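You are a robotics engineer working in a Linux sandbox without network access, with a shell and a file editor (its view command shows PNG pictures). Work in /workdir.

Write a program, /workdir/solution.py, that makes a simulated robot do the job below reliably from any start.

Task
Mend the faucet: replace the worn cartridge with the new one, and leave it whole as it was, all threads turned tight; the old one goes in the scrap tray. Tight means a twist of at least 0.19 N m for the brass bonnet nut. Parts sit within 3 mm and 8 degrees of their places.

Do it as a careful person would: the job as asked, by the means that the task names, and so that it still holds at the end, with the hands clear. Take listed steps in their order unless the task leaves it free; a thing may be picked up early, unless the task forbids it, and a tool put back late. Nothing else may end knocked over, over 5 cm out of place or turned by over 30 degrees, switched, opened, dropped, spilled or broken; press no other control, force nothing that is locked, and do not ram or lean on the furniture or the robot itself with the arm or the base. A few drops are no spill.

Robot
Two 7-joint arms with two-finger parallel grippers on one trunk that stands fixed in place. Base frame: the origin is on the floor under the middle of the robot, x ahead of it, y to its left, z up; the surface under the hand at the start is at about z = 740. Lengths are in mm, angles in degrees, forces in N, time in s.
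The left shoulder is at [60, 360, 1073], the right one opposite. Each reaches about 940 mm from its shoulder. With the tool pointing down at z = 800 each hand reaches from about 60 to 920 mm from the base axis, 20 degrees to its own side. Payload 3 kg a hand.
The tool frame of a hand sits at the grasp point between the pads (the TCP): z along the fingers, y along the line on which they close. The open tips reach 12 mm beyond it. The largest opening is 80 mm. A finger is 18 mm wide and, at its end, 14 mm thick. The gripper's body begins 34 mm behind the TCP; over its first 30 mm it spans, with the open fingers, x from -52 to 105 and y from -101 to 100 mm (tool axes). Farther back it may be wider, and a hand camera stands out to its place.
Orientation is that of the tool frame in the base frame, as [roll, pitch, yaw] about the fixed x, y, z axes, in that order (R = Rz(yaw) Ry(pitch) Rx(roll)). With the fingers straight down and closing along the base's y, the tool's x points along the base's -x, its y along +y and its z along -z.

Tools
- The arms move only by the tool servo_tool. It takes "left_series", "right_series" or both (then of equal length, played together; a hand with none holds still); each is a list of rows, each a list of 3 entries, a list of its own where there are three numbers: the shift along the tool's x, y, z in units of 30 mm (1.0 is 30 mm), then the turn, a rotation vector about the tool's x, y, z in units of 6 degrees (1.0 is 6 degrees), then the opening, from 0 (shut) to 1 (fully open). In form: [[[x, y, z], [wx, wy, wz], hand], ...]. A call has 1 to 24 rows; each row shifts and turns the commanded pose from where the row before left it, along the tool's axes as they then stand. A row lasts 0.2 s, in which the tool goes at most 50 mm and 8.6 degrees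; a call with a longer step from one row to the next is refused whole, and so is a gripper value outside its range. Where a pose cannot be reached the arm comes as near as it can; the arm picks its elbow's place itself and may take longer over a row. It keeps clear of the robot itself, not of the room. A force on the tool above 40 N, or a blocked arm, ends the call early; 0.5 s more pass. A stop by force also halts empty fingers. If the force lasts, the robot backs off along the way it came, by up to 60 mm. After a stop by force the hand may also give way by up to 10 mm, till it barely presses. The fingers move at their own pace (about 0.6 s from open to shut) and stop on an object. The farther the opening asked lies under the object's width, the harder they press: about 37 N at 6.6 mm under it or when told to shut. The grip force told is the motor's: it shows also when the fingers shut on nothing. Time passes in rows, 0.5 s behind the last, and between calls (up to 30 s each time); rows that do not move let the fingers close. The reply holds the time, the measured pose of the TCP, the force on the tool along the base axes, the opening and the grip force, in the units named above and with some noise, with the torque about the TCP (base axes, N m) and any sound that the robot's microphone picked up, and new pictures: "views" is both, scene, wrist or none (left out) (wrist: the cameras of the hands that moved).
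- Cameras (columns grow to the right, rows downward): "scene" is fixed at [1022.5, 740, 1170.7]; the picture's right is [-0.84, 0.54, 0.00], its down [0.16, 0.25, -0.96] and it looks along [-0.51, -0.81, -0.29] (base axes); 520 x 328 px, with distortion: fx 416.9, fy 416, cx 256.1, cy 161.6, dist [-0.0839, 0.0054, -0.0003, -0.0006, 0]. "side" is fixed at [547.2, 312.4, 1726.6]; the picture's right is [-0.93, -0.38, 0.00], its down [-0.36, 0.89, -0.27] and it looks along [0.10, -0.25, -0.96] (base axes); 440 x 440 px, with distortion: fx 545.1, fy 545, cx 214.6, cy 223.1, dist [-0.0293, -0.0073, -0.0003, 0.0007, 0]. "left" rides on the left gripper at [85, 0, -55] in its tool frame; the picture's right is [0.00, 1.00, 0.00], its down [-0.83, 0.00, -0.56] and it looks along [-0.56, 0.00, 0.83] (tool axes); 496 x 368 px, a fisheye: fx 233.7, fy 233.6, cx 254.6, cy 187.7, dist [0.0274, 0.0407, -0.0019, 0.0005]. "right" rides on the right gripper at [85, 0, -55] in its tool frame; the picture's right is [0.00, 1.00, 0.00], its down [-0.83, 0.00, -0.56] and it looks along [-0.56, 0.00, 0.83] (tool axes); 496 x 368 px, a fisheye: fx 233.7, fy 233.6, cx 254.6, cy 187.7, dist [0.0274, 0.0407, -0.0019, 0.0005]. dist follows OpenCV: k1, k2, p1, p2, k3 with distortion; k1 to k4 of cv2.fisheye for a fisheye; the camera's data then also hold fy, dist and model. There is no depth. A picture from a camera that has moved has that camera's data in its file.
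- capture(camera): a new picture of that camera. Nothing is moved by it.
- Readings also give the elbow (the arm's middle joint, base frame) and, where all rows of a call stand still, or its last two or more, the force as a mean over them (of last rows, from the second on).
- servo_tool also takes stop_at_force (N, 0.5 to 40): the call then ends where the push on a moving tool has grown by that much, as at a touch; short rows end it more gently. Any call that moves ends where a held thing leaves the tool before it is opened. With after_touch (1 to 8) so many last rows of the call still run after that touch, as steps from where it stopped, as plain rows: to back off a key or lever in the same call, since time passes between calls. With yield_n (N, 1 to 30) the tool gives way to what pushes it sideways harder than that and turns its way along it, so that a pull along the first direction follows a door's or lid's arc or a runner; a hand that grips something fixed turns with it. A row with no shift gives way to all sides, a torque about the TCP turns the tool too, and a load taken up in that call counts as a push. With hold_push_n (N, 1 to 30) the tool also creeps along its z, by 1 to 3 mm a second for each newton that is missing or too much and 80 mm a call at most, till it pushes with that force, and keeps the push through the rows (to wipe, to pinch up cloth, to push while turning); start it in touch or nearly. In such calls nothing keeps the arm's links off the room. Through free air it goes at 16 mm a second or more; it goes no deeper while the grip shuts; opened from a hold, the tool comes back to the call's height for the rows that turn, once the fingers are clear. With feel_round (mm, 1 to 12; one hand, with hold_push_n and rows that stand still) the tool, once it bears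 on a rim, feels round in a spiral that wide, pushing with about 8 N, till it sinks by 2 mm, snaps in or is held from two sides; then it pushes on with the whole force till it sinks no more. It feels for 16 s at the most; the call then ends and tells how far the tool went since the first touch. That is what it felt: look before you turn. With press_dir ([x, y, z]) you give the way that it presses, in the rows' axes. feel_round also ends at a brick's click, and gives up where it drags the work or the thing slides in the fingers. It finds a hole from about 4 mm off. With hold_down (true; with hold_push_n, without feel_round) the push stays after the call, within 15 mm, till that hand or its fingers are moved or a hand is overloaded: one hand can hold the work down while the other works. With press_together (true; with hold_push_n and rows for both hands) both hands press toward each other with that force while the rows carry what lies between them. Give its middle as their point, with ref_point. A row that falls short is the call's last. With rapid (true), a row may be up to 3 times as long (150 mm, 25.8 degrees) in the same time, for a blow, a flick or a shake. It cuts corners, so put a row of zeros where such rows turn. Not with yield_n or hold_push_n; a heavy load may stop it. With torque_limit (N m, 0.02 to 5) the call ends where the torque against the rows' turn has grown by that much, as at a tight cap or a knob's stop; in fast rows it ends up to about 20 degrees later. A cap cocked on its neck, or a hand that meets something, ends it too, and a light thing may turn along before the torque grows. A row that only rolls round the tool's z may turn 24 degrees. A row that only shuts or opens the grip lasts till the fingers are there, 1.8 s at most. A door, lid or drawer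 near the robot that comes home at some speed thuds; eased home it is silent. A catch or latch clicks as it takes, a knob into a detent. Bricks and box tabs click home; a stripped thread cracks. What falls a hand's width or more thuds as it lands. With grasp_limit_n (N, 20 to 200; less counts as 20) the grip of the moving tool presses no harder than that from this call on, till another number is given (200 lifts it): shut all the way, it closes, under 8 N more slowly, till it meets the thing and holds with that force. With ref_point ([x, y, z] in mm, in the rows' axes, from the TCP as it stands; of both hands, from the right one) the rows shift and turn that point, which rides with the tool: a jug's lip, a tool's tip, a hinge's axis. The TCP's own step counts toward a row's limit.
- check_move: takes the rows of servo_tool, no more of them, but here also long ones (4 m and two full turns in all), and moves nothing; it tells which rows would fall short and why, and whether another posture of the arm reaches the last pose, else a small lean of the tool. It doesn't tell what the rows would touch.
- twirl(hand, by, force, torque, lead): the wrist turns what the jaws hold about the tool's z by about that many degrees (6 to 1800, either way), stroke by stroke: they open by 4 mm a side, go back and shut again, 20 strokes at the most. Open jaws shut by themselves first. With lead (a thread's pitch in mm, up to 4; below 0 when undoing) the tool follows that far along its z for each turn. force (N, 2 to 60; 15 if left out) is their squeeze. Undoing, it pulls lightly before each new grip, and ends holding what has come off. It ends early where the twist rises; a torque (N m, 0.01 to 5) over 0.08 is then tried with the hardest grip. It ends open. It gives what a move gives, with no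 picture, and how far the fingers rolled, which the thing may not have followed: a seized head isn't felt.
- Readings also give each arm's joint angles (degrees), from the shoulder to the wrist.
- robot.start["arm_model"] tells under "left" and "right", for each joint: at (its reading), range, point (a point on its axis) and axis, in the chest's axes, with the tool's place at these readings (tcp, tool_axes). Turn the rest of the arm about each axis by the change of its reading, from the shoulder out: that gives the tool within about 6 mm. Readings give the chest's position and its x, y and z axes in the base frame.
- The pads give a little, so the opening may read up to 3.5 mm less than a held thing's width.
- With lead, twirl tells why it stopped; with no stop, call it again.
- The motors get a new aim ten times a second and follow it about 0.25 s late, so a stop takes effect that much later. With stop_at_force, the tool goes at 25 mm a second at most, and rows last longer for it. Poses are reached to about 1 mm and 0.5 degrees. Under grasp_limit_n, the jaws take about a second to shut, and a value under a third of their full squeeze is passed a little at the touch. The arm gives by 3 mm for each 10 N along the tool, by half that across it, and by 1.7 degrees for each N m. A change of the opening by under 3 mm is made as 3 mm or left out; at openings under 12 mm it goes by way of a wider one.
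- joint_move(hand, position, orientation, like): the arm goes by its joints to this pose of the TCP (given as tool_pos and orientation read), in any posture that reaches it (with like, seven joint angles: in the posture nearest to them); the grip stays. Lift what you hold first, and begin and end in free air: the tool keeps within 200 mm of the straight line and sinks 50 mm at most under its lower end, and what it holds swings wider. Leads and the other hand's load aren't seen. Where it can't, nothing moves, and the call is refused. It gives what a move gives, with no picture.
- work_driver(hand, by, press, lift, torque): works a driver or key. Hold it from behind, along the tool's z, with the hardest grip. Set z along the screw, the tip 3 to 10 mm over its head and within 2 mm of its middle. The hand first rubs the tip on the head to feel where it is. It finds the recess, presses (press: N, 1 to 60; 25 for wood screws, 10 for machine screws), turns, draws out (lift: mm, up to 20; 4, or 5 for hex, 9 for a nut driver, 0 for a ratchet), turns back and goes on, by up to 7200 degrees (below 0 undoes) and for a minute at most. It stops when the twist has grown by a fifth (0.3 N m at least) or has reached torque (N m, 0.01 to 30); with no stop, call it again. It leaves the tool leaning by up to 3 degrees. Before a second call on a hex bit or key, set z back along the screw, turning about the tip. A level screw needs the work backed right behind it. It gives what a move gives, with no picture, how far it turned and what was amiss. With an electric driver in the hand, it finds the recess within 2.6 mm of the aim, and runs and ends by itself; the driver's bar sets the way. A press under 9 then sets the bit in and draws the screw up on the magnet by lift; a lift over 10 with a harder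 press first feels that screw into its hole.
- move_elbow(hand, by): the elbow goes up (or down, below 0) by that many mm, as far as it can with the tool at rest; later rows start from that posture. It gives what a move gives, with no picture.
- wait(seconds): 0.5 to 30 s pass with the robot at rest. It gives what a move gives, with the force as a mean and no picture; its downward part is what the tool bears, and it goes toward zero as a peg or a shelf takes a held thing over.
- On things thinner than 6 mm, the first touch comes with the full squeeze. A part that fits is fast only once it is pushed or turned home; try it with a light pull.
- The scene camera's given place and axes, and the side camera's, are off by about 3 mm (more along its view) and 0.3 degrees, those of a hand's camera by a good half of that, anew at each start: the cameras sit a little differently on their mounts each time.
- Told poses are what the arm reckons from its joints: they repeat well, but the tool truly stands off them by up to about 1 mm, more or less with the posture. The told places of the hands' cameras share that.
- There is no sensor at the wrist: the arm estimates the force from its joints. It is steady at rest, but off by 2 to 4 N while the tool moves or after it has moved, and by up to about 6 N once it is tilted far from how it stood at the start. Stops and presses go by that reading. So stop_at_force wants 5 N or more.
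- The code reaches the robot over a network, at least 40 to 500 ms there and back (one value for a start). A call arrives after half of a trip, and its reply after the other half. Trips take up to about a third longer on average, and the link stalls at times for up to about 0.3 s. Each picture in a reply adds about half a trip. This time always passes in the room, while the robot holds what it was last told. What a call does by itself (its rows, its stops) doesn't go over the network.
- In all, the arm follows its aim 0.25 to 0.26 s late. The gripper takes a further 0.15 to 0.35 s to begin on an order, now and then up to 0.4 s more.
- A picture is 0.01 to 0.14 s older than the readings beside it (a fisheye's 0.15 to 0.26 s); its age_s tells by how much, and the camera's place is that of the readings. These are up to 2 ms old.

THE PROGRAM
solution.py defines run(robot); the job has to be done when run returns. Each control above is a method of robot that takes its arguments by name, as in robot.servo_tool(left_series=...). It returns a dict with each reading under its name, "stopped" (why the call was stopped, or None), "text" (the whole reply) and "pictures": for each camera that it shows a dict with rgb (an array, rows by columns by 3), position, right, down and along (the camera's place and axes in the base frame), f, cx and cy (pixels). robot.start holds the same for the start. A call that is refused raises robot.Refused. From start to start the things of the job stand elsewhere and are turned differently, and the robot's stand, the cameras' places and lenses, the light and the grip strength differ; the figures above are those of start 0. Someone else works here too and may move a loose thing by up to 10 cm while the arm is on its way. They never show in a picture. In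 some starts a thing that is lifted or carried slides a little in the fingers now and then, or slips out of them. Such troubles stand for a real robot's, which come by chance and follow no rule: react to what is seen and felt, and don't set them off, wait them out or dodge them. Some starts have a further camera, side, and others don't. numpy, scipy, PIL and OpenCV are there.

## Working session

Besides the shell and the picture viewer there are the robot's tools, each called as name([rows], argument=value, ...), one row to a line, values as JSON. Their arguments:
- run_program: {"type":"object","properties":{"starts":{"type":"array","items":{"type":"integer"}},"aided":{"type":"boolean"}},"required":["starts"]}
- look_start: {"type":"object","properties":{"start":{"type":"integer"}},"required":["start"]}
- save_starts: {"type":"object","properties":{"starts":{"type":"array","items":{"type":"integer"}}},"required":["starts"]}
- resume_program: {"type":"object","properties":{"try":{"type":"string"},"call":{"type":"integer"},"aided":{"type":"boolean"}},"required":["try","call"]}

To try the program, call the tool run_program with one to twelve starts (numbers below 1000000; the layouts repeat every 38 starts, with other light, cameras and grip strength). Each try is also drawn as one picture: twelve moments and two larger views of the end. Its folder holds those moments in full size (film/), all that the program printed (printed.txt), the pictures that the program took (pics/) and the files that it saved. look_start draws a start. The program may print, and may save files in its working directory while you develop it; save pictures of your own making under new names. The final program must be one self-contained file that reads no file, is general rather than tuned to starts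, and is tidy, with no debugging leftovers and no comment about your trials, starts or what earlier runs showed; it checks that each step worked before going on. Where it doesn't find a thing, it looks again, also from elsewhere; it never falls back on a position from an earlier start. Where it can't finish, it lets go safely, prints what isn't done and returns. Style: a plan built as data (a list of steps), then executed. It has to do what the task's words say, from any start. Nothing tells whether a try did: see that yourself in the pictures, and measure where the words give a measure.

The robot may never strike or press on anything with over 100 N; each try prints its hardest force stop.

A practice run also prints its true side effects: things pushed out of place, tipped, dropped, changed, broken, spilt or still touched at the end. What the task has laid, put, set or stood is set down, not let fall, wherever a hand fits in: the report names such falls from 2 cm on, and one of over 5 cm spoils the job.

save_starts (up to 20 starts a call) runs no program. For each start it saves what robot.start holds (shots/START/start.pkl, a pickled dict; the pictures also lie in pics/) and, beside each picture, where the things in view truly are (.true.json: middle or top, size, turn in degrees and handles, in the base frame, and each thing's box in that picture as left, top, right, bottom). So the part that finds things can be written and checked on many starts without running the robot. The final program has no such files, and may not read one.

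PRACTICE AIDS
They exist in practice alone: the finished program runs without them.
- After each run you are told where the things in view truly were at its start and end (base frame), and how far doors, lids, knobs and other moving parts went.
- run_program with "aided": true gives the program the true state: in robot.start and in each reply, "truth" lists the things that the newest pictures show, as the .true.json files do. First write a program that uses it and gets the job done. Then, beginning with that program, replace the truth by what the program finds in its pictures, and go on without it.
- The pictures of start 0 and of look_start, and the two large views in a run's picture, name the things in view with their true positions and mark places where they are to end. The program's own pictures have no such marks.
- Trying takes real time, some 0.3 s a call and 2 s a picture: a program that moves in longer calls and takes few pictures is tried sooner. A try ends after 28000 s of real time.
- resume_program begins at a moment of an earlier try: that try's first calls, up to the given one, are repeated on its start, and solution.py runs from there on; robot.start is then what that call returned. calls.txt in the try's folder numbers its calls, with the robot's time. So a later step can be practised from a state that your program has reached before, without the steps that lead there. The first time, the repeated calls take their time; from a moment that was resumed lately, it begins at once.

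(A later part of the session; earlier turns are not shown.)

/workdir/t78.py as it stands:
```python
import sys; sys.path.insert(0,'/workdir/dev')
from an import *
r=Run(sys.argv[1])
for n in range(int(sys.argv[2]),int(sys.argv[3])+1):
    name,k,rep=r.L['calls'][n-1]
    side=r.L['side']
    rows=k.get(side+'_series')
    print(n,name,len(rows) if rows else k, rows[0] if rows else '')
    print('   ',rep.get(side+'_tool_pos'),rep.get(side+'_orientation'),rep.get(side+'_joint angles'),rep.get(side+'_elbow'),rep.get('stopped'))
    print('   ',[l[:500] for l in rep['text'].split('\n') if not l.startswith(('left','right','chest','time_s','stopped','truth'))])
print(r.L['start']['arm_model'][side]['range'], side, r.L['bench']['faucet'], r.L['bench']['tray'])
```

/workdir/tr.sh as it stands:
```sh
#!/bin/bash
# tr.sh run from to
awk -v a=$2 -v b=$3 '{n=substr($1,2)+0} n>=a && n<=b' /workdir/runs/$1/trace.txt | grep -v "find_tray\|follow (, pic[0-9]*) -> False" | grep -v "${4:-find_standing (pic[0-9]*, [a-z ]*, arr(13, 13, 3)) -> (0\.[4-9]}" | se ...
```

run_program(starts=[1,3,9,16,22,26,30,33], aided=true)

```text
start 1: the program ran to its end; ended at 771 s after 391 calls; force stops 0; side effects: none; picture: runs/088_start1/film.png
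truly, at the start (base frame, mm): new cartridge middle [675.0, -82.0, 777.0], turned 163.0 degrees; faucet lever middle [780.0, -70.0, 879.0], turned -90.0 degrees; chrome dome middle [780.0, -105.0, 834.0], turned -90.0 degrees; scrap tray top [734.0, 60.0, 744.0], turned -58.0 degrees; blue liner tile middle [650.0, 204.0, 748.0], turned 0.0 degrees; green tile middle [614.0, 267.0, 745.0], turned -90.0 degrees; patterned tile middle [693.0, 267.0, 745.0], turned 90.0 degrees; scrap tray middle [734.0, 60.0, 752.0], turned -58.0 degrees; green tile middle [614.0, 346.0, 745.0], turned -90.0 degrees; blue liner tile middle [785.0, 204.0, 748.0], turned 0.0 degrees; patterned tile middle [693.0, 346.0, 745.0], turned -90.0 degrees; long white tile middle [798.0, 267.0, 745.0], turned 0.0 degrees; long white tile middle [798.0, 346.0, 745.0], turned 0.0 degrees
truly, at the end (base frame, mm): new cartridge middle [782.0, -105.0, 839.0], turned -90.0 degrees; faucet lever middle [781.0, -70.0, 879.0], turned -90.0 degrees; chrome dome middle [780.0, -105.0, 834.0], turned -91.0 degrees; worn cartridge middle [728.0, 53.0, 781.0], turned -140.0 degrees; scrap tray top [734.0, 60.0, 744.0], turned -58.0 degrees; scrap tray middle [734.0, 60.0, 752.0], turned -58.0 degrees; faucet leaflet middle [1082.0, -47.0, 873.0], turned -104.0 degrees; blue liner tile middle [785.0, 204.0, 748.0], turned 0.0 degrees
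[59] TOPPLE dome 
[127] TOPPLE nut 
[391] The faucet is mended.

start 3: the program ran to its end; ended at 755 s after 381 calls; force stops 0; side effects: none; picture: runs/088_start3/film.png
truly, at the start (base frame, mm): new cartridge middle [597.0, -114.0, 777.0], turned -143.0 degrees; faucet lever middle [644.0, 36.0, 879.0], turned -135.0 degrees; chrome dome middle [619.0, 11.0, 834.0], turned -135.0 degrees; scrap tray top [670.0, 180.0, 744.0], turned -136.0 degrees; scrap tray middle [670.0, 180.0, 752.0], turned -136.0 degrees; blue liner tile middle [745.0, 321.0, 748.0], turned -45.0 degrees; green tile middle [764.0, 391.0, 745.0], turned -135.0 degrees; patterned tile middle [820.0, 335.0, 745.0], turned 45.0 degrees; blue liner tile middle [841.0, 226.0, 748.0], turned -45.0 degrees; green tile middle [820.0, 447.0, 745.0], turned -135.0 degrees; long white tile middle [894.0, 261.0, 745.0], turned -45.0 degrees; patterned tile middle [876.0, 391.0, 745.0], turned -135.0 degrees; faucet leaflet middle [861.0, -160.0, 873.0], turned -144.0 degrees
truly, at the end (base frame, mm): new cartridge middle [621.0, 9.0, 839.0], turned -135.0 degrees; faucet lever middle [644.0, 36.0, 879.0], turned -135.0 degrees; chrome dome middle [619.0, 11.0, 834.0], turned 153.0 degrees; worn cartridge middle [672.0, 177.0, 781.0], turned -150.0 degrees; scrap tray top [670.0, 180.0, 744.0], turned -136.0 degrees; scrap tray middle [670.0, 180.0, 752.0], turned -136.0 degrees; faucet leaflet middle [861.0, -160.0, 873.0], turned -144.0 degrees; blue liner tile middle [841.0, 226.0, 748.0], turned -45.0 degrees
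[41] TOPPLE lever 
[67] TOPPLE dome helper
[381] The faucet is mended.

start 9: the program ran to its end; ended at 1354 s after 319 calls; force stops 0; side effects: mixer lever on the floor; picture: runs/088_start9/film.png
truly, at the start (base frame, mm): new cartridge middle [510.0, -20.0, 777.0], turned -27.0 degrees; faucet lever middle [644.0, -35.0, 879.0], turned -135.0 degrees; chrome dome middle [619.0, -60.0, 834.0], turned -135.0 degrees; scrap tray top [717.0, 122.0, 744.0], turned -132.0 degrees; blue liner tile middle [745.0, 250.0, 748.0], turned -45.0 degrees; scrap tray middle [717.0, 122.0, 752.0], turned -132.0 degrees; green tile middle [764.0, 320.0, 745.0], turned -135.0 degrees; patterned tile middle [820.0, 264.0, 745.0], turned 45.0 degrees; green tile middle [820.0, 376.0, 745.0], turned -135.0 degrees; blue liner tile middle [841.0, 155.0, 748.0], turned -45.0 degrees
truly, at the end (base frame, mm): new cartridge middle [510.0, -20.0, 777.0], turned -27.0 degrees; faucet lever middle [105.0, 879.0, 18.0], turned -87.0 degrees; brass bonnet nut middle [619.0, -60.0, 833.0], turned -135.0 degrees; chrome dome middle [619.0, -60.0, 834.0], turned -135.0 degrees; worn cartridge middle [620.0, -61.0, 839.0], turned -135.0 degrees; scrap tray top [717.0, 122.0, 744.0], turned -132.0 degrees; faucet leaflet middle [927.0, -182.0, 873.0], turned -147.0 degrees; scrap tray middle [717.0, 122.0, 752.0], turned -132.0 degrees
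[41] TOPPLE lever 
[156] take off the lever: the lever is not to be seen.
[218] take off the lever: the lever is not to be seen.
[318] take off the lever: the lever is not to be seen.
[319] Not done: take off the lever; take off the dome; unscrew the nut; take off the ring; put the worn cartridge in the tray;

start 16: the program ran to its end; ended at 968 s after 475 calls; force stops 1, the hardest at 40 N; side effects: none; picture: runs/088_start16/film.png
truly, at the start (base frame, mm): new cartridge middle [490.0, -99.0, 777.0], turned 22.0 degrees; faucet lever middle [608.0, 0.0, 879.0], turned -135.0 degrees; chrome dome middle [583.0, -25.0, 834.0], turned -135.0 degrees; scrap tray top [418.0, -14.0, 744.0], turned 85.0 degrees; blue liner tile middle [710.0, 286.0, 748.0], turned -45.0 degrees; scrap tray middle [418.0, -14.0, 752.0], turned 85.0 degrees; blue liner tile middle [805.0, 190.0, 748.0], turned -45.0 degrees; green tile middle [729.0, 356.0, 745.0], turned -135.0 degrees; faucet leaflet middle [907.0, -129.0, 873.0], turned -149.0 degrees; patterned tile middle [785.0, 300.0, 745.0], turned 45.0 degrees; long white tile middle [859.0, 226.0, 745.0], turned -45.0 degrees; green tile middle [785.0, 412.0, 745.0], turned -135.0 degrees
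truly, at the end (base frame, mm): new cartridge middle [585.0, -26.0, 839.0], turned -135.0 degrees; faucet lever middle [609.0, 0.0, 879.0], turned -135.0 degrees; chrome dome middle [583.0, -25.0, 834.0], turned -137.0 degrees; worn cartridge middle [420.0, -16.0, 781.0], turned -100.0 degrees; scrap tray top [418.0, -14.0, 744.0], turned 85.0 degrees; scrap tray middle [418.0, -14.0, 752.0], turned 85.0 degrees; faucet leaflet middle [907.0, -129.0, 873.0], turned -149.0 degrees; blue liner tile middle [805.0, 190.0, 748.0], turned -45.0 degrees
[103] unscrew the nut: the arm was stopped (out of reach).
[126] TOPPLE ring 
[222] put the nut back: the nut did not come between the jaws.
[242] put the nut back: the arm was stopped (stopped in row 8 (right hand): the held thing left the tool).
[258] put the nut back: the arm was stopped (stopped in row 17 (right hand): the held thing left the tool).
[412] push the dome back on: the arm was stopped (stopped in row 9 (right hand): the held thing left the tool).
[475] The faucet is mended.

start 22: the program ran to its end; ended at 1487 s after 627 calls; force stops 1, the hardest at 45 N; side effects: none; picture: runs/088_start22/film.png
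truly, at the start (base frame, mm): new cartridge middle [455.0, -47.0, 777.0], turned 11.0 degrees; faucet lever middle [608.0, 0.0, 879.0], turned -135.0 degrees; chrome dome middle [583.0, -25.0, 834.0], turned -135.0 degrees; scrap tray top [631.0, 186.0, 744.0], turned -118.0 degrees; scrap tray middle [631.0, 186.0, 752.0], turned -118.0 degrees; blue liner tile middle [710.0, 286.0, 748.0], turned -45.0 degrees; green tile middle [729.0, 356.0, 745.0], turned -135.0 degrees
truly, at the end (base frame, mm): new cartridge middle [585.0, -26.0, 839.0], turned -135.0 degrees; faucet lever middle [608.0, 1.0, 879.0], turned -135.0 degrees; chrome dome middle [584.0, -25.0, 835.0], turned 169.0 degrees; worn cartridge middle [632.0, 182.0, 781.0], turned -150.0 degrees; scrap tray top [631.0, 186.0, 744.0], turned -118.0 degrees; scrap tray middle [631.0, 186.0, 752.0], turned -118.0 degrees; faucet leaflet middle [883.0, -106.0, 873.0], turned -123.0 degrees; blue liner tile middle [805.0, 190.0, 748.0], turned -45.0 degrees
[37] take off the lever: the arm was stopped (out of reach).
[62] TOPPLE dome helper
[268] unscrew the nut: the arm was stopped (out of reach).
[291] TOPPLE ring 
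[356] push in the new cartridge: the arm was stopped (stopped in row 5 (left hand): the held thing left the tool).
[627] The faucet is mended.

start 26: the program ran to its end; ended at 730 s after 364 calls; force stops 0; side effects: none; picture: runs/088_start26/film.png
truly, at the start (base frame, mm): new cartridge middle [614.0, -111.0, 777.0], turned 94.0 degrees; faucet lever middle [644.0, 36.0, 879.0], turned -135.0 degrees; chrome dome middle [619.0, 11.0, 834.0], turned -135.0 degrees; scrap tray top [683.0, 177.0, 744.0], turned -163.0 degrees; scrap tray middle [683.0, 177.0, 752.0], turned -163.0 degrees; blue liner tile middle [745.0, 321.0, 748.0], turned -45.0 degrees; green tile middle [764.0, 391.0, 745.0], turned -135.0 degrees
truly, at the end (base frame, mm): new cartridge middle [620.0, 9.0, 839.0], turned -135.0 degrees; faucet lever middle [644.0, 35.0, 879.0], turned -135.0 degrees; chrome dome middle [619.0, 11.0, 834.0], turned -135.0 degrees; worn cartridge middle [685.0, 174.0, 781.0], turned -150.0 degrees; scrap tray top [683.0, 177.0, 744.0], turned -163.0 degrees; scrap tray middle [683.0, 177.0, 752.0], turned -163.0 degrees; faucet leaflet middle [911.0, -46.0, 873.0], turned -132.0 degrees; blue liner tile middle [842.0, 227.0, 748.0], turned -44.0 degrees
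[110] TOPPLE nut 
[158] TOPPLE ring 
[364] The faucet is mended.

start 30: the program ran to its end; ended at 5363 s after 1742 calls; force stops 1, the hardest at 40 N; side effects: none; picture: runs/088_start30/film.png
truly, at the start (base frame, mm): new cartridge middle [547.0, -119.0, 777.0], turned 130.0 degrees; faucet lever middle [644.0, -35.0, 879.0], turned -135.0 degrees; chrome dome middle [619.0, -60.0, 834.0], turned -135.0 degrees; scrap tray top [656.0, 81.0, 744.0], turned -110.0 degrees; faucet leaflet middle [805.0, -169.0, 873.0], turned -132.0 degrees; scrap tray middle [656.0, 81.0, 752.0], turned -110.0 degrees; blue liner tile middle [745.0, 250.0, 748.0], turned -45.0 degrees
truly, at the end (base frame, mm): new cartridge middle [620.0, -61.0, 839.0], turned -135.0 degrees; limit ring middle [619.0, -60.0, 845.0], turned 16.0 degrees; faucet lever middle [644.0, -34.0, 879.0], turned -135.0 degrees; brass bonnet nut middle [619.0, -60.0, 833.0], turned 57.0 degrees; chrome dome middle [619.0, -60.0, 834.0], turned -135.0 degrees; worn cartridge middle [659.0, 78.0, 781.0], turned 180.0 degrees; scrap tray top [658.0, 80.0, 744.0], turned -110.0 degrees; faucet leaflet middle [805.0, -169.0, 873.0], turned -132.0 degrees; scrap tray middle [658.0, 80.0, 752.0], turned -110.0 degrees; blue liner tile middle [841.0, 155.0, 748.0], turned -45.0 degrees
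[41] TOPPLE lever helper
[158] take off the lever: the arm was stopped (stopped in row 5 (left hand): the held thing left the tool).
[417] TOPPLE dome helper
[832] TOPPLE nut 
[852] unscrew the nut: something is in the way of the hand.
[861] unscrew the nut: something is in the way of the hand.
[866] unscrew the nut: something is in the way of the hand.
[872] unscrew the nut: something is in the way of the hand.
[882] unscrew the nut: the arm was stopped (out of reach).
[907] TOPPLE ring helper
[926] take off the ring: something is in the way of the hand.
[939] take off the ring: something is in the way of the hand.
[952] take off the ring: something is in the way of the hand.
[1085] take off the ring: something is in the way of the hand.
[1243] take off the ring: something is in the way of the hand.
[1383] take off the ring: something is in the way of the hand.
[1387] take off the ring: something is in the way of the hand.
[1659] push the dome back on: something is in the way of the hand.
[1742] The faucet is mended.

start 33: the program ran to its end; ended at 632 s after 340 calls; force stops 0; side effects: none; picture: runs/088_start33/film.png
truly, at the start (base frame, mm): new cartridge middle [663.0, 117.0, 777.0], turned -134.0 degrees; faucet lever middle [644.0, -35.0, 879.0], turned -135.0 degrees; chrome dome middle [619.0, -60.0, 834.0], turned -135.0 degrees; scrap tray top [525.0, 69.0, 744.0], turned -130.0 degrees; scrap tray middle [525.0, 69.0, 752.0], turned -130.0 degrees; blue liner tile middle [745.0, 250.0, 748.0], turned -45.0 degrees; green tile middle [764.0, 320.0, 745.0], turned -135.0 degrees
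truly, at the end (base frame, mm): new cartridge middle [621.0, -61.0, 839.0], turned -135.0 degrees; faucet lever middle [645.0, -35.0, 879.0], turned -135.0 degrees; chrome dome middle [619.0, -60.0, 834.0], turned -135.0 degrees; worn cartridge middle [526.0, 68.0, 781.0], turned -100.0 degrees; scrap tray top [525.0, 69.0, 744.0], turned -130.0 degrees; scrap tray middle [525.0, 69.0, 752.0], turned -130.0 degrees; faucet leaflet middle [915.0, -224.0, 873.0], turned -137.0 degrees; blue liner tile middle [841.0, 155.0, 748.0], turned -45.0 degrees
[41] TOPPLE lever 
[340] The faucet is mended.
```

```bash
cd /workdir; ./tr.sh 088_start9 33 75 | cut -c1-190 | head -70; echo; ./tr.sh 088_start16 100 106; python3 t78.py 088_start16 102 104; ./tr.sh 088_start22 33 39; python3 t78.py 088_start22 34 38
```

```text
[33]    mv10 t53.3 [618.9, -60.0, 896.0] [179.9, 0.1, 45.1] F[1.5, 0.3, -2.5] Tz-0.13 g44.8   
[33] > set_down (, )
[33] best_pose (, lever, 28) -> ([546.76  96.1  761.  ], -75.01, 0.00)
[34]    mv24 t59.6 [575.1, 33.6, 838.8] [180.0, -0.1, 81.0] F[1.4, -1.2, -0.8] Tz-0.09 g44.8   
[35]    mv13 t62.9 [546.4, 96.5, 796.4] [-179.8, -0.2, 104.9] F[0.9, -0.9, -2.0] Tz-0.17 g44.8   
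[36]    mv8 t65.2 [546.6, 96.2, 870.3] [179.8, 0.1, 105.3] F[0.3, -0.7, -1.3] Tz-0.16 g44.8   
[37]    mv6 t67.0 [546.8, 96.4, 870.4] [179.6, -40.1, 105.4] F[1.6, -0.5, -2.7] Tz0.08 g44.8   
[38]    mv18 t71.3 [547.3, 95.0, 800.2] [-179.8, -39.7, 104.7] F[0.4, -1.1, -1.0] Tz0.04 g44.8 {'saf': 7}  
[39]    mv1 t72.5 [547.0, 95.1, 800.3] [-179.8, -39.7, 104.7] F[0.4, -0.8, 0.3] Tz0.01 g58.8   
[40]    mv7 t74.6 [546.3, 95.8, 870.8] [179.8, -40.1, 104.9] F[-0.2, 0.1, -1.0] Tz-0.02 g58.8   ['heard: thud']
[41]    mv1 t76.2 [546.4, 95.6, 871.1] [179.8, -40.1, 104.9] F[-0.2, 0.0, -1.0] Tz-0.04 g0.0   
[41] PRINT TOPPLE lever 
[41] PRINT While trying to take off the lever: slip.
[42]    mv1 t77.7 [546.4, 95.6, 871.1] [179.8, -40.1, 104.9] F[-0.2, 0.1, -0.9] Tz-0.02 g80.0   
[42] > stand_up (, lever)
[42] > locate (, lever)
[43]    mv2 t78.7 [547.3, 95.4, 934.9] [-179.8, -40.1, 105.0] F[-0.8, 0.6, -0.5] Tz0.02 g80.0   
[44]    mv6 t80.6 [546.6, 95.9, 935.5] [-180.0, 0.3, 104.8] F[-0.7, -1.0, -0.1] Tz-0.15 g80.0   
[45]    mv20 t85.2 [586.3, 74.3, 935.0] [-179.9, 0.1, -28.2] F[0.1, 0.2, -0.9] Tz-0.01 g80.0   
[47]    mv15 t89.1 [568.2, 135.8, 935.2] [179.9, 0.1, 66.5] F[0.6, 0.6, 0.2] Tz-0.11 g80.0   
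[49]    mv14 t92.8 [507.4, 117.4, 934.7] [-179.9, 0.0, 151.3] F[-0.4, -0.7, -2.0] Tz-0.02 g80.0   
[51]    mv14 t96.5 [525.3, 56.6, 934.8] [179.7, 0.1, -123.2] F[1.1, -0.7, 1.2] Tz0.09 g80.0   
[52] find_lying ((pic46, pic48, pic50, pic52), lever, (0, 18, 90, 162, 180)) -> (0.11, Pose([663.91 143.78 762.72] tilt89 top>-45 x[ 0.66  0.66 -0.36])) 10.7s
[53]    mv6 t109.3 [546.9, 95.8, 1049.7] [179.9, 0.1, -118.5] F[-0.1, 0.5, -0.8] Tz0.03 g80.0   
[55]    mv14 t113.0 [546.7, 95.3, 1049.5] [-180.0, -0.1, 151.7] F[0.4, 1.0, 0.3] Tz-0.05 g80.0   
[57]    mv14 t116.7 [546.8, 96.3, 1049.5] [-179.9, -0.1, 61.4] F[0.1, 1.4, -0.1] Tz0.04 g80.0   
[59]    mv14 t120.5 [546.7, 96.3, 1050.4] [-180.0, 0.0, -28.5] F[0.7, -1.0, 0.4] Tz-0.11 g80.0   
[60] find_lying ((pic54, pic56, pic58, pic60), lever, (0, 18, 90, 162, 180)) -> (0.29, Pose([763.6  319.19 749.22] tilt147 top>-130 x[ 0.55 -0.81  0.18])) 22.6s
[60] find_lying ((pic54, pic56, pic58, pic60), lever, range(0, 61, 15)) -> (0.14, Pose([613.59 -58.19 935.34] tilt58 top>-63 x[0.1  0.61 0.79])) 3.2s
[61]    mv13 t149.9 [807.9, 316.7, 934.8] [179.8, -0.3, -3.4] F[0.9, 0.5, -1.1] Tz-0.08 g80.0   
[63]    mv15 t153.8 [765.9, 364.4, 934.7] [179.9, 0.0, 90.5] F[-0.7, 1.1, 1.2] Tz-0.2 g80.0   
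[65]    mv14 t157.5 [718.6, 321.9, 934.9] [-179.8, -0.1, 176.7] F[0.7, -0.3, 0.1] Tz-0.24 g80.0   
[67]    mv14 t161.2 [760.7, 273.8, 934.3] [179.8, 0.2, -97.1] F[-0.3, 0.0, -0.9] Tz-0.13 g80.0   
[68] find_lying ((pic62, pic64, pic66, pic68), lever, (0, 18, 90, 162, 180)) -> (0.16, Pose([730.32 270.74 762.9 ] tilt92 top>44 x[ 0.09 -0.14 -0.99])) 3.8s
[68] find_lying ((pic54, pic56, pic58, pic60), lever, (0, 18, 90, 162, 180)) -> (0.34, Pose([728.13 275.01 759.68] tilt145 top>-122 x[ 0.91 -0.41 -0.1 ])) 23.2s
[68] find_lying ((pic54, pic56, pic58, pic60), lever, range(0, 61, 15)) -> (0.14, Pose([613.59 -58.19 935.34] tilt58 top>-63 x[0.1  0.61 0.79])) 3.3s
[69]    mv4 t192.9 [722.5, 230.6, 934.9] [179.9, -0.1, -100.9] F[0.8, 0.5, 0.6] Tz-0.01 g80.0   
[71]    mv14 t196.6 [684.1, 280.3, 934.9] [179.9, 0.0, 172.6] F[0.3, -0.5, -0.7] Tz-0.08 g80.0   
[73]    mv14 t200.3 [733.5, 319.6, 935.0] [-179.9, -0.2, 86.5] F[1.7, 0.8, -0.9] Tz-0.09 g80.0   
[75]    mv15 t204.3 [773.1, 269.8, 935.6] [179.7, -0.3, -7.2] F[-1.6, 1.3, -1.5] Tz-0.06 g80.0   

[100]    mv24 t192.5 [587.8, 68.6, 865.3] [-179.6, 0.1, -12.1] F[0.3, -1.3, -1.7] Tz-0.02 g49.2   [(-3.0, 854.0)]
[101]    mv21 t197.5 [595.0, 215.6, 834.6] [-179.8, 0.2, -67.0] F[-0.7, 0.1, -0.6] Tz0.04 g49.2   [(-57.0, 823.0)]
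[102]    mv4 t199.0 [595.7, 216.0, 870.8] [179.9, -0.2, -67.0] F[-1.3, -1.0, -1.7] Tz0.09 g49.2   [(-57.0, 859.0)]
[103]    mv4 t200.3 [594.5, 215.6, 870.0] [-179.9, -13.3, -67.6] F[1.3, 2.0, -0.5] Tz0.16 g49.2   [(-58.0, 859.0)]
[103] PRINT While trying to unscrew the nut: the arm was stopped (out of reach).
[103] STEP unscrew the nut
[103] > take (, nut)
[103] > set_down (, )
[103] best_pose (, nut, 28) -> ([595.68 215.98 772.  ], 112.42, 0.00)
[104]    mv7 t203.1 [595.8, 215.3, 834.2] [179.9, -0.2, -67.6] F[1.2, 0.5, -0.3] Tz0.09 g49.2   [(-58.0, 823.0)]
[105] find_held (pic105, Hold(nut,[ -0.  -0. -32.],p0.0,y1092.1), [595.8 215.3 834.2]) -> (0.77, [  0.41   0.03 -31.64], -0.12) 1.2s
[105] Hold(nut,[  0.41   0.03 -31.64],p-0.1,y1092.1)
[106]    mv15 t208.5 [595.7, 215.4, 777.4] [179.8, -0.2, -67.5] F[1.6, -0.1, -1.4] Tz0.23 g49.2 {'saf': 7}  [(-58.0, 766.0)]
102 servo_tool 4 [[-0.001975, -0.013374, -0.296858], [-0.016622, 0.016712, 0.025711], 0.0]
    [595.7, 216.0, 870.8] [179.9, -0.2, -67.0] [46.0, 60.1, 2.1, 54.0, -2.1, 66.1, -65.1] [277.2, -130.9, 1158.9] None
    []
103 servo_tool 4 [[0.000135, 0.000472, 0.013334], [0.006934, 0.98331, 0.026136], 0.0]
    [594.5, 215.6, 870.0] [-179.9, -13.3, -67.6] [50.9, 76.5, -3.4, 23.6, -8.5, 86.2, -61.4] [270.1, -109.9, 1067.0] None
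    []
104 servo_tool 7 [[-0.0, 0.000498, 0.301194], [-0.015785, -3e-06, -0.003731], 0.0]
    [595.8, 215.3, 834.2] [179.9, -0.2, -67.6] [48.9, 63.2, -3.4, 53.8, 3.2, 63.3, -66.6] [274.0, -122.9, 1142.0] None
    []
[[-164.0, 164.0], [-99.0, 99.0], [-164.0, 164.0], [6.0, 174.0], [-164.0, 164.0], [-33.0, 179.0], [-209.0, 119.0]] right Place(foot=array([583.68, -24.02,   0.  ]), yaw=np.float64(44.750601092626994)) Place(foot=array([418., -14., 740.]), yaw=84)
[33]    mv10 t50.1 [583.5, -25.0, 895.6] [-180.0, 0.0, 45.2] F[0.9, 0.7, -2.0] Tz-0.11 g44.6   
[33] > set_down (, )
[33] best_pose (, lever, 28) -> ([ 631.52 -156.67  761.  ], 14.94, 0.00)
[34]    mv24 t56.4 [620.8, -128.6, 862.5] [-179.8, 0.0, 162.8] F[0.2, 0.7, -1.5] Tz0.1 g44.6   
[35]    mv8 t58.6 [630.4, -157.0, 844.9] [-179.8, -0.2, -165.2] F[1.1, -0.8, -1.5] Tz0.05 g44.6   
[36]    mv3 t59.7 [631.8, -156.9, 870.4] [-179.9, -0.2, -165.3] F[0.4, -0.7, -1.3] Tz0.07 g44.6   
[37]    mv4 t61.1 [630.2, -156.0, 869.8] [-179.9, -17.8, -164.9] F[0.2, -1.3, -3.1] Tz0.09 g44.6   
[37] PRINT While trying to take off the lever: the arm was stopped (out of reach).
[37] STEP take off the lever
[37] > take (, lever)
[37] > set_down (, )
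[37] best_pose (, lever, 28) -> ([ 631.52 -156.67  761.  ], 15.13, 0.00)
[38]    mv7 t63.8 [631.5, -156.0, 851.3] [179.9, -0.3, -164.7] F[1.8, 1.4, -2.0] Tz-0.14 g44.6   
[39] find_held (pic39, Hold(lever,[ -0.  -0. -21.],p0.0,y180.0), [ 631.5 -156.   851.3]) -> (0.50, [ -0.62   0.31 -20.72], -4.27) 1.1s
[39] peak_yaw (arr(360,)) -> 195.02
[39] Hold(lever,[ -0.62   0.31 -20.72],p-4.3,y179.9)
[39] best_pose (, lever, 28) -> ([ 584.18 -180.45  760.72], 45.13, -4.27)
34 servo_tool 24 [[0.0, 0.0, -0.299034], [0.0, 0.0, 0.0], 0.0]
    [620.8, -128.6, 862.5] [-179.8, 0.0, 162.8] [38.3, 48.9, 3.8, 75.7, -3.2, 55.5, 25.4] [286.0, 175.0, 1219.0] None
    []
35 servo_tool 8 [[-0.020212, -0.026643, 0.287785], [0.0, 0.0, -0.178571], 0.0]
    [630.4, -157.0, 844.9] [-179.8, -0.2, -165.2] [43.2, 56.8, -1.6, 64.0, 1.9, 59.3, 56.1] [287.1, 150.1, 1177.0] None
    []
36 servo_tool 3 [[-0.019049, 1.3e-05, -0.275855], [-0.016646, -0.016687, -0.01179], 0.0]
    [631.8, -156.9, 870.4] [-179.9, -0.2, -165.3] [43.1, 54.9, -1.7, 63.5, 1.8, 61.6, 56.0] [284.7, 153.1, 1187.0] None
    []
37 servo_tool 4 [[0.003442, 0.004874, 0.006668], [-0.007236, 0.983315, -0.020553], 0.0]
    [630.2, -156.0, 869.8] [-179.9, -17.8, -164.9] [36.8, 71.2, 5.0, 33.0, 9.7, 86.5, 52.4] [317.0, 159.0, 1096.9] None
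    []
38 servo_tool 7 [[-0.0, 0.000358, 0.226494], [-0.015109, -4e-06, -0.004851], 0.0]
    [631.5, -156.0, 851.3] [179.9, -0.3, -164.7] [40.5, 56.5, 2.5, 63.5, -2.2, 60.3, 58.3] [293.0, 157.0, 1179.0] None
    []
[[-164.0, 164.0], [-99.0, 99.0], [-164.0, 164.0], [6.0, 174.0], [-164.0, 164.0], [-33.0, 179.0], [-209.0, 119.0]] left Place(foot=array([583.52, -24.67,   0.  ]), yaw=np.float64(44.94182407440766)) Place(foot=array([632., 184., 740.]), yaw=64)
```

```bash
cd /workdir && for s in 3 22 30; do echo == $s; grep -n "change_arms\|> tip\|TOPPLE\|PRINT" runs/088_start$s/trace.txt | cut -d: -f2- | cut -c1-130 | head -48; done
```

```text
== 3
[41] PRINT TOPPLE lever 
[41] PRINT While trying to take off the lever: slip.
[67] PRINT TOPPLE dome helper
[67] PRINT While trying to take off the dome: slip.
[68] > change_arms ()
[91] > tip (, dome, Pose([520.3  175.25 762.16] tilt0 top>-73 x[ 0.79 -0.61 -0.01]))
[111] > change_arms ()
[381] PRINT The faucet is mended.
== 22
[37] PRINT While trying to take off the lever: the arm was stopped (out of reach).
[62] PRINT TOPPLE dome helper
[62] PRINT While trying to take off the dome: slip.
[63] > change_arms ()
[198] > tip (, dome, Pose([499.79 110.03 757.39] tilt0 top>31 x[ 0.93  0.38 -0.01]))
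[219] > change_arms ()
[268] PRINT While trying to unscrew the nut: the arm was stopped (out of reach).
[291] PRINT TOPPLE ring 
[291] PRINT While trying to take off the ring: slip.
[302] > tip (, ring, Pose([798.84 168.79 752.16] tilt31 top>-134 x[-0.92  0.31 -0.25]))
[356] PRINT While trying to push in the new cartridge: the arm was stopped (stopped in row 5 (left hand): the held thing left the 
[627] PRINT The faucet is mended.
== 30
[41] PRINT TOPPLE lever helper
[41] PRINT While trying to take off the lever: slip.
[42] > change_arms ()
[153] > tip (, lever, Pose([474.27  42.01 751.17] tilt4 top>-38 x[ 0.77  0.64 -0.01]))
[158] PRINT While trying to take off the lever: the arm was stopped (stopped in row 5 (left hand): the held thing left the tool; t
[265] > tip (, lever, Pose([472.56  37.7  751.21] tilt2 top>-1 x[ 0.82  0.57 -0.03]))
[398] > change_arms ()
[417] PRINT TOPPLE dome helper
[417] PRINT While trying to take off the dome: slip.
[418] > change_arms ()
[594] > tip (, dome, Pose([378.66 -23.02 760.41] tilt1 top>1 x[ 1.    0.05 -0.01]))
[776] > change_arms ()
[832] PRINT TOPPLE nut 
[832] PRINT While trying to unscrew the nut: slip.
[843] > tip (, nut, Pose([521.82 131.96 765.18] tilt90 top>-70 x[ 0.01 -0.    1.  ]))
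[852] PRINT While trying to unscrew the nut: something is in the way of the hand.
[861] PRINT While trying to unscrew the nut: something is in the way of the hand.
[866] PRINT While trying to unscrew the nut: something is in the way of the hand.
[872] PRINT While trying to unscrew the nut: something is in the way of the hand.
[882] PRINT While trying to unscrew the nut: the arm was stopped (out of reach).
[907] PRINT TOPPLE ring helper
[907] PRINT While trying to take off the ring: slip.
[908] > change_arms ()
[922] > tip (, ring, Pose([564.12  31.32 741.6 ] tilt179 top>149 x[-1.    0.04  0.02]))
[926] PRINT While trying to take off the ring: something is in the way of the hand.
[935] > tip (, ring, Pose([563.23  34.99 745.12] tilt5 top>160 x[ 0.64 -0.77  0.07]))
[939] PRINT While trying to take off the ring: something is in the way of the hand.
[948] > tip (, ring, Pose([562.29  32.7  741.38] tilt12 top>152 x[0.98 0.06 0.18]))
[952] PRINT While trying to take off the ring: something is in the way of the hand.
[1081] > tip (, ring, Pose([562.92  32.56 740.94] tilt7 top>148 x[0.74 0.68 0.03]))
[1085] PRINT While trying to take off the ring: something is in the way of the hand.
[1239] > tip (, ring, Pose([564.02  31.69 741.2 ] tilt1 top>115 x[-0.21 -0.98  0.01]))
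[1243] PRINT While trying to take off the ring: something is in the way of the hand.
[1372] > tip (, ring, Pose([564.59  30.68 742.15] tilt9 top>-34 x[0.07 0.99 0.08]))
[1383] PRINT While trying to take off the ring: something is in the way of the hand.
[1387] PRINT While trying to take off the ring: something is in the way of the hand.
[1403] > tip (, ring, Pose([515.16  43.96 741.12] tilt6 top>-82 x[0.97 0.24 0.01]))
[1424] > tip (, ring, Pose([520.04  41.06 741.03] tilt10 top>165 x[0.96 0.23 0.15]))
[1444] > change_arms ()
[1659] PRINT While trying to push the dome back on: something is in the way of the hand.
[1691] > tip (, lever, Pose([510.3  -72.18 754.  ] tilt0 top>0 x[-0.02  1.    0.  ]))
[1742] PRINT The faucet is mended.
```

```bash
cd /workdir && ls -la . dev | head -120 && wc -l dev/core_v15.py dev/core_v16.py dev/core.py && cat solution.py | head -30
```

```text
.:
total 440
drwxr-xr-x   9 agent agent  4096 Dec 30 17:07 .
drwxr-xr-x  22 root  root   4096 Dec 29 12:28 ..
drwxr-xr-x   2 agent agent  4096 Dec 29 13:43 __pycache__
-rw-r--r--   1 agent agent   224 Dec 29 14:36 cal0.npy
-rw-r--r--   1 agent agent  2249 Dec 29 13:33 cam.py
-rw-r--r--   1 agent agent   338 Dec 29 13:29 crops.py
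drwxr-xr-x   3 agent agent  4096 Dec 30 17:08 dev
-rw-r--r--   1 agent agent  6215 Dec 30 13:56 e1.py
-rw-r--r--   1 agent agent   348 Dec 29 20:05 hist.py
-rw-r--r--   1 agent agent  1071 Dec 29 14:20 layouts.py
-rw-r--r--   1 agent agent  3444 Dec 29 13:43 lib.py
-rw-r--r--   1 agent agent   801 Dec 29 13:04 mont.py
-rw-r--r--   1 agent agent  2046 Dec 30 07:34 o0.txt
-rw-r--r--   1 agent agent  2046 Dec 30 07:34 o1.txt
drwxr-xr-x   2 agent agent  4096 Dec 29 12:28 pics
drwxr-xr-x 301 agent agent 12288 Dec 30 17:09 runs
drwxr-xr-x  62 agent agent  4096 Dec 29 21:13 shots
-rw-r--r--   1 agent agent   126 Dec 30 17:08 solution.py
drwxr-xr-x   3 agent agent  4096 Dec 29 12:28 start0
-rw-r--r--   1 agent agent  1188 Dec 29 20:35 summ.py
-rw-r--r--   1 agent agent   332 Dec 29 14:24 t1.py
-rw-r--r--   1 agent agent  2044 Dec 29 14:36 t10.py
-rw-r--r--   1 agent agent   592 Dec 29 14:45 t11.py
-rw-r--r--   1 agent agent  3556 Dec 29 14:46 t12.py
-rw-r--r--   1 agent agent  2405 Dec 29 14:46 t13.py
-rw-r--r--   1 agent agent   725 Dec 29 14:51 t14.py
-rw-r--r--   1 agent agent   888 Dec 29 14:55 t15.py
-rw-r--r--   1 agent agent   658 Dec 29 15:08 t16.py
-rw-r--r--   1 agent agent   418 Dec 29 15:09 t17.py
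-rw-r--r--   1 agent agent   895 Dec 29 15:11 t18.py
-rw-r--r--   1 agent agent   323 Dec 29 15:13 t19.py
-rw-r--r--   1 agent agent   983 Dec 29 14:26 t2.py
-rw-r--r--   1 agent agent   653 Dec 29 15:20 t20.py
-rw-r--r--   1 agent agent   313 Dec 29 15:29 t21.py
-rw-r--r--   1 agent agent   662 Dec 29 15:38 t22.py
-rw-r--r--   1 agent agent   419 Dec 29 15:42 t23.py
-rw-r--r--   1 agent agent   628 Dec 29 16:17 t24.py
-rw-r--r--   1 agent agent   721 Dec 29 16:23 t25.py
-rw-r--r--   1 agent agent  1633 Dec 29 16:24 t26.py
-rw-r--r--   1 agent agent  1038 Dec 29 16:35 t27.py
-rw-r--r--   1 agent agent  1138 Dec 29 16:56 t28.py
-rw-r--r--   1 agent agent  1332 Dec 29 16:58 t29.py
-rw-r--r--   1 agent agent   393 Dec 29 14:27 t3.py
-rw-r--r--   1 agent agent  2197 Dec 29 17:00 t30.py
-rw-r--r--   1 agent agent  1009 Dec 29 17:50 t31.py
-rw-r--r--   1 agent agent  2242 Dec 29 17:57 t32.py
-rw-r--r--   1 agent agent   388 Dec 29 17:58 t33.py
-rw-r--r--   1 agent agent  1113 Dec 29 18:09 t34.py
-rw-r--r--   1 agent agent  1350 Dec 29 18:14 t35.py
-rw-r--r--   1 agent agent   571 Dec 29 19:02 t36.py
-rw-r--r--   1 agent agent   656 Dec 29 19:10 t37.py
-rw-r--r--   1 agent agent   653 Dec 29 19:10 t38.py
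-rw-r--r--   1 agent agent   928 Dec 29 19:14 t39.py
-rw-r--r--   1 agent agent   716 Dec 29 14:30 t4.py
-rw-r--r--   1 agent agent  1427 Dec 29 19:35 t40.py
-rw-r--r--   1 agent agent  1191 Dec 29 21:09 t41.py
-rw-r--r--   1 agent agent  1061 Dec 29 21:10 t42.py
-rw-r--r--   1 agent agent   870 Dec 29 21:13 t43.py
-rw-r--r--   1 agent agent   809 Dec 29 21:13 t44.py
-rw-r--r--   1 agent agent   500 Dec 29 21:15 t45.py
-rw-r--r--   1 agent agent   663 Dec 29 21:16 t46.py
-rw-r--r--   1 agent agent   847 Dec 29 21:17 t47.py
-rw-r--r--   1 agent agent   637 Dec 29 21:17 t48.py
-rw-r--r--   1 agent agent   595 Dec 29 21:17 t49.py
-rw-r--r--   1 agent agent  2629 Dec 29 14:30 t5.py
-rw-r--r--   1 agent agent  1039 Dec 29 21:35 t50.py
-rw-r--r--   1 agent agent   787 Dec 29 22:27 t51.py
-rw-r--r--   1 agent agent   674 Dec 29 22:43 t52.py
-rw-r--r--   1 agent agent   862 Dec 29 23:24 t53.py
-rw-r--r--   1 agent agent  2297 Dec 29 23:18 t54.py
-rw-r--r--   1 agent agent   845 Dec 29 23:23 t55.py
-rw-r--r--   1 agent agent  1088 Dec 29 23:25 t56.py
-rw-r--r--   1 agent agent   305 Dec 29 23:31 t57.py
-rw-r--r--   1 agent agent  2044 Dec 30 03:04 t58.py
-rw-r--r--   1 agent agent  1351 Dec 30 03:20 t59.py
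-rw-r--r--   1 agent agent  1822 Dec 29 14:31 t6.py
-rw-r--r--   1 agent agent   762 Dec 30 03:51 t60.py
-rw-r--r--   1 agent agent   611 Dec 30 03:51 t61.py
-rw-r--r--   1 agent agent   533 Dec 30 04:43 t62.py
-rw-r--r--   1 agent agent  1195 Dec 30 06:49 t63.py
-rw-r--r--   1 agent agent  1271 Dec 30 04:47 t64.py
-rw-r--r--   1 agent agent  2559 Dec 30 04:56 t65.py
-rw-r--r--   1 agent agent   796 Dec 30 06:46 t66.py
-rw-r--r--   1 agent agent   457 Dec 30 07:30 t67.py
-rw-r--r--   1 agent agent  1410 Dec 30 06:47 t68.py
-rw-r--r--   1 agent agent  1139 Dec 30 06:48 t69.py
-rw-r--r--   1 agent agent  2930 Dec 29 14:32 t7.py
-rw-r--r--   1 agent agent  1079 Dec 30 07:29 t70.py
-rw-r--r--   1 agent agent  1639 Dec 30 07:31 t71.py
-rw-r--r--   1 agent agent   718 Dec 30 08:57 t72.py
-rw-r--r--   1 agent agent   593 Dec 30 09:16 t73.py
-rw-r--r--   1 agent agent   987 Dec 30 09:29 t74.py
-rw-r--r--   1 agent agent   411 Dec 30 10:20 t75.py
-rw-r--r--   1 agent agent  1395 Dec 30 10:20 t76.py
-rw-r--r--   1 agent agent  1853 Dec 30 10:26 t77.py
-rw-r--r--   1 agent agent   665 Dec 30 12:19 t78.py
-rw-r--r--   1 agent agent   400 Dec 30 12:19 t79.py
-rw-r--r--   1 agent agent   601 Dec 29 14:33 t8.py
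-rw-r--r--   1 agent agent   241 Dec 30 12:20 t80.py
-rw-r--r--   1 agent agent  1634 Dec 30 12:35 t81.py
-rw-r--r--   1 agent agent  1650 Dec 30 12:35 t82.py
-rw-r--r--   1 agent agent  1222 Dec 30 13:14 t83.py
-rw-r--r--   1 agent agent   200 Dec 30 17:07 t84.py
-rw-r--r--   1 agent agent  1680 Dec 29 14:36 t9.py
-rw-r--r--   1 agent agent   488 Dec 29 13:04 tools_dump.py
-rwxr-xr-x   1 agent agent   391 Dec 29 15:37 tr.sh
-rw-r--r--   1 agent agent     0 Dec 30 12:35 trace.txt
drwxr-xr-x   2 agent agent  4096 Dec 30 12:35 view

dev:
total 1672
drwxr-xr-x 3 agent agent  4096 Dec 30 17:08 .
drwxr-xr-x 9 agent agent  4096 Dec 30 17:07 ..
drwxr-xr-x 2 agent agent  4096 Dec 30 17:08 __pycache__
-rw-r--r-- 1 agent agent  2814 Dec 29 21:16 an.py
-rw-r--r-- 1 agent agent  6029 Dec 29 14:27 base.py
-rw-r--r-- 1 agent agent 90311 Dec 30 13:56 core.py
-rw-r--r-- 1 agent agent 51519 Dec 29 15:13 core_v1.py
  1738 dev/core_v15.py
  1765 dev/core_v16.py
  1765 dev/core.py
  5268 total
import sys; sys.path.insert(0,'/workdir/dev')
import toppler
def run(robot): toppler.run(robot,share=0.55,seed=1,helper=0.45)
```

```bash
cd /workdir && diff dev/core_v15.py dev/core_v16.py
```

```text
3,5c3,6
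< One arm does the work and its hand camera does the seeing. Lengths are in mm and angles in
< degrees. A hand's heading is the bearing along which its camera looks; a part's yaw equals
< the spout's bearing when the part sits in the faucet.
---
> One arm does the work and its hand camera does the seeing; the other one only fetches a part
> that the first cannot get at. Lengths are in mm and angles in degrees. A hand's heading is the
> bearing along which its camera looks; a part's yaw equals the spout's bearing when the part sits
> in the faucet.
112c113,117
< class Unseen(Mishap):
---
> class Stuck(Mishap):
>     """The arm has no way to go on with a part."""
> 
> 
> class Unseen(Stuck):
789c794
<         """Asks the robot whether the hand gets over this pose upright, leans there and comes down."""
---
>         """Asks the robot whether the hand gets over this pose upright, leans there, comes down and rights itself."""
792c797
<                             [*pos, heading, lean]])
---
>                             [*pos, heading, lean], [*(pos + 45 * UP), heading, 0]])
849,851c854,861
< def load_box(part, pose):
<     """The box round a part that has this pose in the tool frame."""
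<     x, y, z = (pose.middle + surface(part) @ pose.axes.T).T
---
> def load_box(hold):
>     """The box round a held part, in the tool frame."""
>     if isinstance(hold, Catch):
>         middle, axes = hold.pose
>     else:
>         level = tool_axes(0.0) @ upright_axes(0.0, -hold.pitch)
>         middle, axes = level @ (hold.offset + middle_height(hold.part) * UP), level @ upright_axes(hold.yaw)
>     x, y, z = (middle + surface(hold.part) @ axes.T).T
854a865,870
> def overhang(hold):
>     """How far a held part may reach under the TCP while it is carried."""
>     back, front, *_, end = load_box(hold)
>     return np.hypot(max(-back, front), end) if isinstance(hold, Catch) else hold.part.grip
> 
> 
885c901
<         self.arm, self.faucet, self.tray = arm, faucet, tray
---
>         self.arm, self.main_arm, self.faucet, self.tray = arm, arm, faucet, tray
996c1012
<             raise Mishap(f"there is no place for the {part.name} within reach")
---
>             raise Stuck(f"there is no place for the {part.name} within reach")
1011c1027
<         raise Mishap(f"there is no room for the hand with the {part.name}")
---
>         raise Stuck(f"there is no room for the hand with the {part.name}")
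1014,1018c1030,1033
<         """From each row of ever higher poses, the lowest that leaves room round the hand and its upright load."""
<         part, axes = hold.part, tool_axes(0.0) @ upright_axes(0.0, -hold.pitch)
<         load = Pose(axes @ (hold.offset + middle_height(part) * UP), axes @ upright_axes(hold.yaw))
<         shape, every = hand_shape(hold.width, *BODY, load_box(part, load)), poses.reshape(-1, 5)
<         room = self.clearance(part, shape, every[:, :3], *every[:, 3:].T, self.obstacles(part, False))
---
>         """From each row of ever higher poses, the lowest that leaves room round the hand and its load."""
>         shape, every = hand_shape(hold.width, *BODY, load_box(hold)), poses.reshape(-1, 5)
>         obstacles = self.obstacles(hold.part, isinstance(hold, Catch))
>         room = self.clearance(hold.part, shape, every[:, :3], *every[:, 3:].T, obstacles)
1044c1059
<         except Mishap:
---
>         except Stuck:
1083c1098
<         merit += apart / 2 - away / 12
---
>         merit += apart / 2 - away / 12 + 5 * np.minimum(self.main_arm.spare_reach(self.spots + 100 * UP), 0)
1121c1136
<         shape = hand_shape(catch.width + 12, HULL, load_box(part, catch.pose))
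---
>         shape = hand_shape(catch.width + 12, HULL, load_box(catch))
1171,1172c1186,1187
<         """Takes an upright part over a pose by the way that is lowest for longest, so that a slip does least harm."""
<         arm, heights = self.arm, np.linspace(CARRY_Z + self.hold.part.grip, TRAVEL_Z, 24)
---
>         """Takes the held part over a pose by the way that is lowest for longest, so that a slip does least harm."""
>         arm, heights, ways = self.arm, np.linspace(CARRY_Z + overhang(self.hold), TRAVEL_Z, 24), []
1174,1176c1189,1191
<         turning_first, turning_last = (arm.pos, pose[1] - swing, arm.lean), (pose[0], arm.heading + swing, pose[2])
<         ways = []
<         for corners in ([here, pose], [here, turning_first, pose], [here, turning_last, pose]):
---
>         first, last = ([end, (*end[:2], 0.0)] if abs(end[2]) > STEEP else [end] for end in (here, pose))
>         early, late = (arm.pos, pose[1] - swing, first[-1][2]), (pose[0], arm.heading + swing, last[-1][2])
>         for corners in (first + turning + last[::-1] for turning in ([], [early], [late])):
1185c1200
<         if isinstance(self.hold, Hold):
---
>         if self.hold:
1218c1233
<         if not isinstance(self.hold, Hold):
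---
>         if not self.hold:
1232c1247
<         self.arm, idle = sorted(self.arms, key=effort)
---
>         working, idle = sorted(self.arms, key=effort)
1236c1251,1257
<         self.go(at_height(self.arm.pos, max(self.arm.pos[2], HIGH_Z)))
---
>         working.move(at_height(working.pos, max(working.pos[2], HIGH_Z)))
>         self.arm = working
> 
>     def change_arms(self):
>         self.withdraw()
>         self.choose_arm(lambda arm: arm is self.arm)
>         self.bench.arm = self.arm
1570,1571c1591,1592
<         """Finds a missing part, and tips it over till it stands on its foot."""
<         for _ in range(8):
---
>         """Finds a missing part, and tips it over till it stands on its foot where the main arm can get at it."""
>         for moves in range(8):
1574c1595,1596
<             if (abs(axes[2, 2]) if part is RING else axes[2, 2]) > UPRIGHT:
---
>             upright = (abs(axes[2, 2]) if part is RING else axes[2, 2]) > UPRIGHT
>             if upright and (moves or self.arm is self.bench.main_arm):
1581c1603
<         raise Mishap(f"the {part.name} does not stand up")
---
>         raise Stuck(f"the {part.name} does not stand up")
1603,1604c1625,1626
<     def recover(self):
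<         """Has every part that was lost standing again."""
---
>     def recover(self, stuck):
>         """Has every part that was lost standing again; where one arm was stuck with it, the other tries."""
1605a1628,1629
>         if stuck and self.missing:
>             self.change_arms()
1607a1632,1633
>         if self.bench and self.arm is not self.bench.main_arm:
>             self.change_arms()
1716c1742
<     patience = 7
---
>     patience, stuck = 10, False
1719c1745
<             job.recover()
---
>             job.recover(stuck)
1724a1751
>             stuck = isinstance(mishap, Stuck)
```

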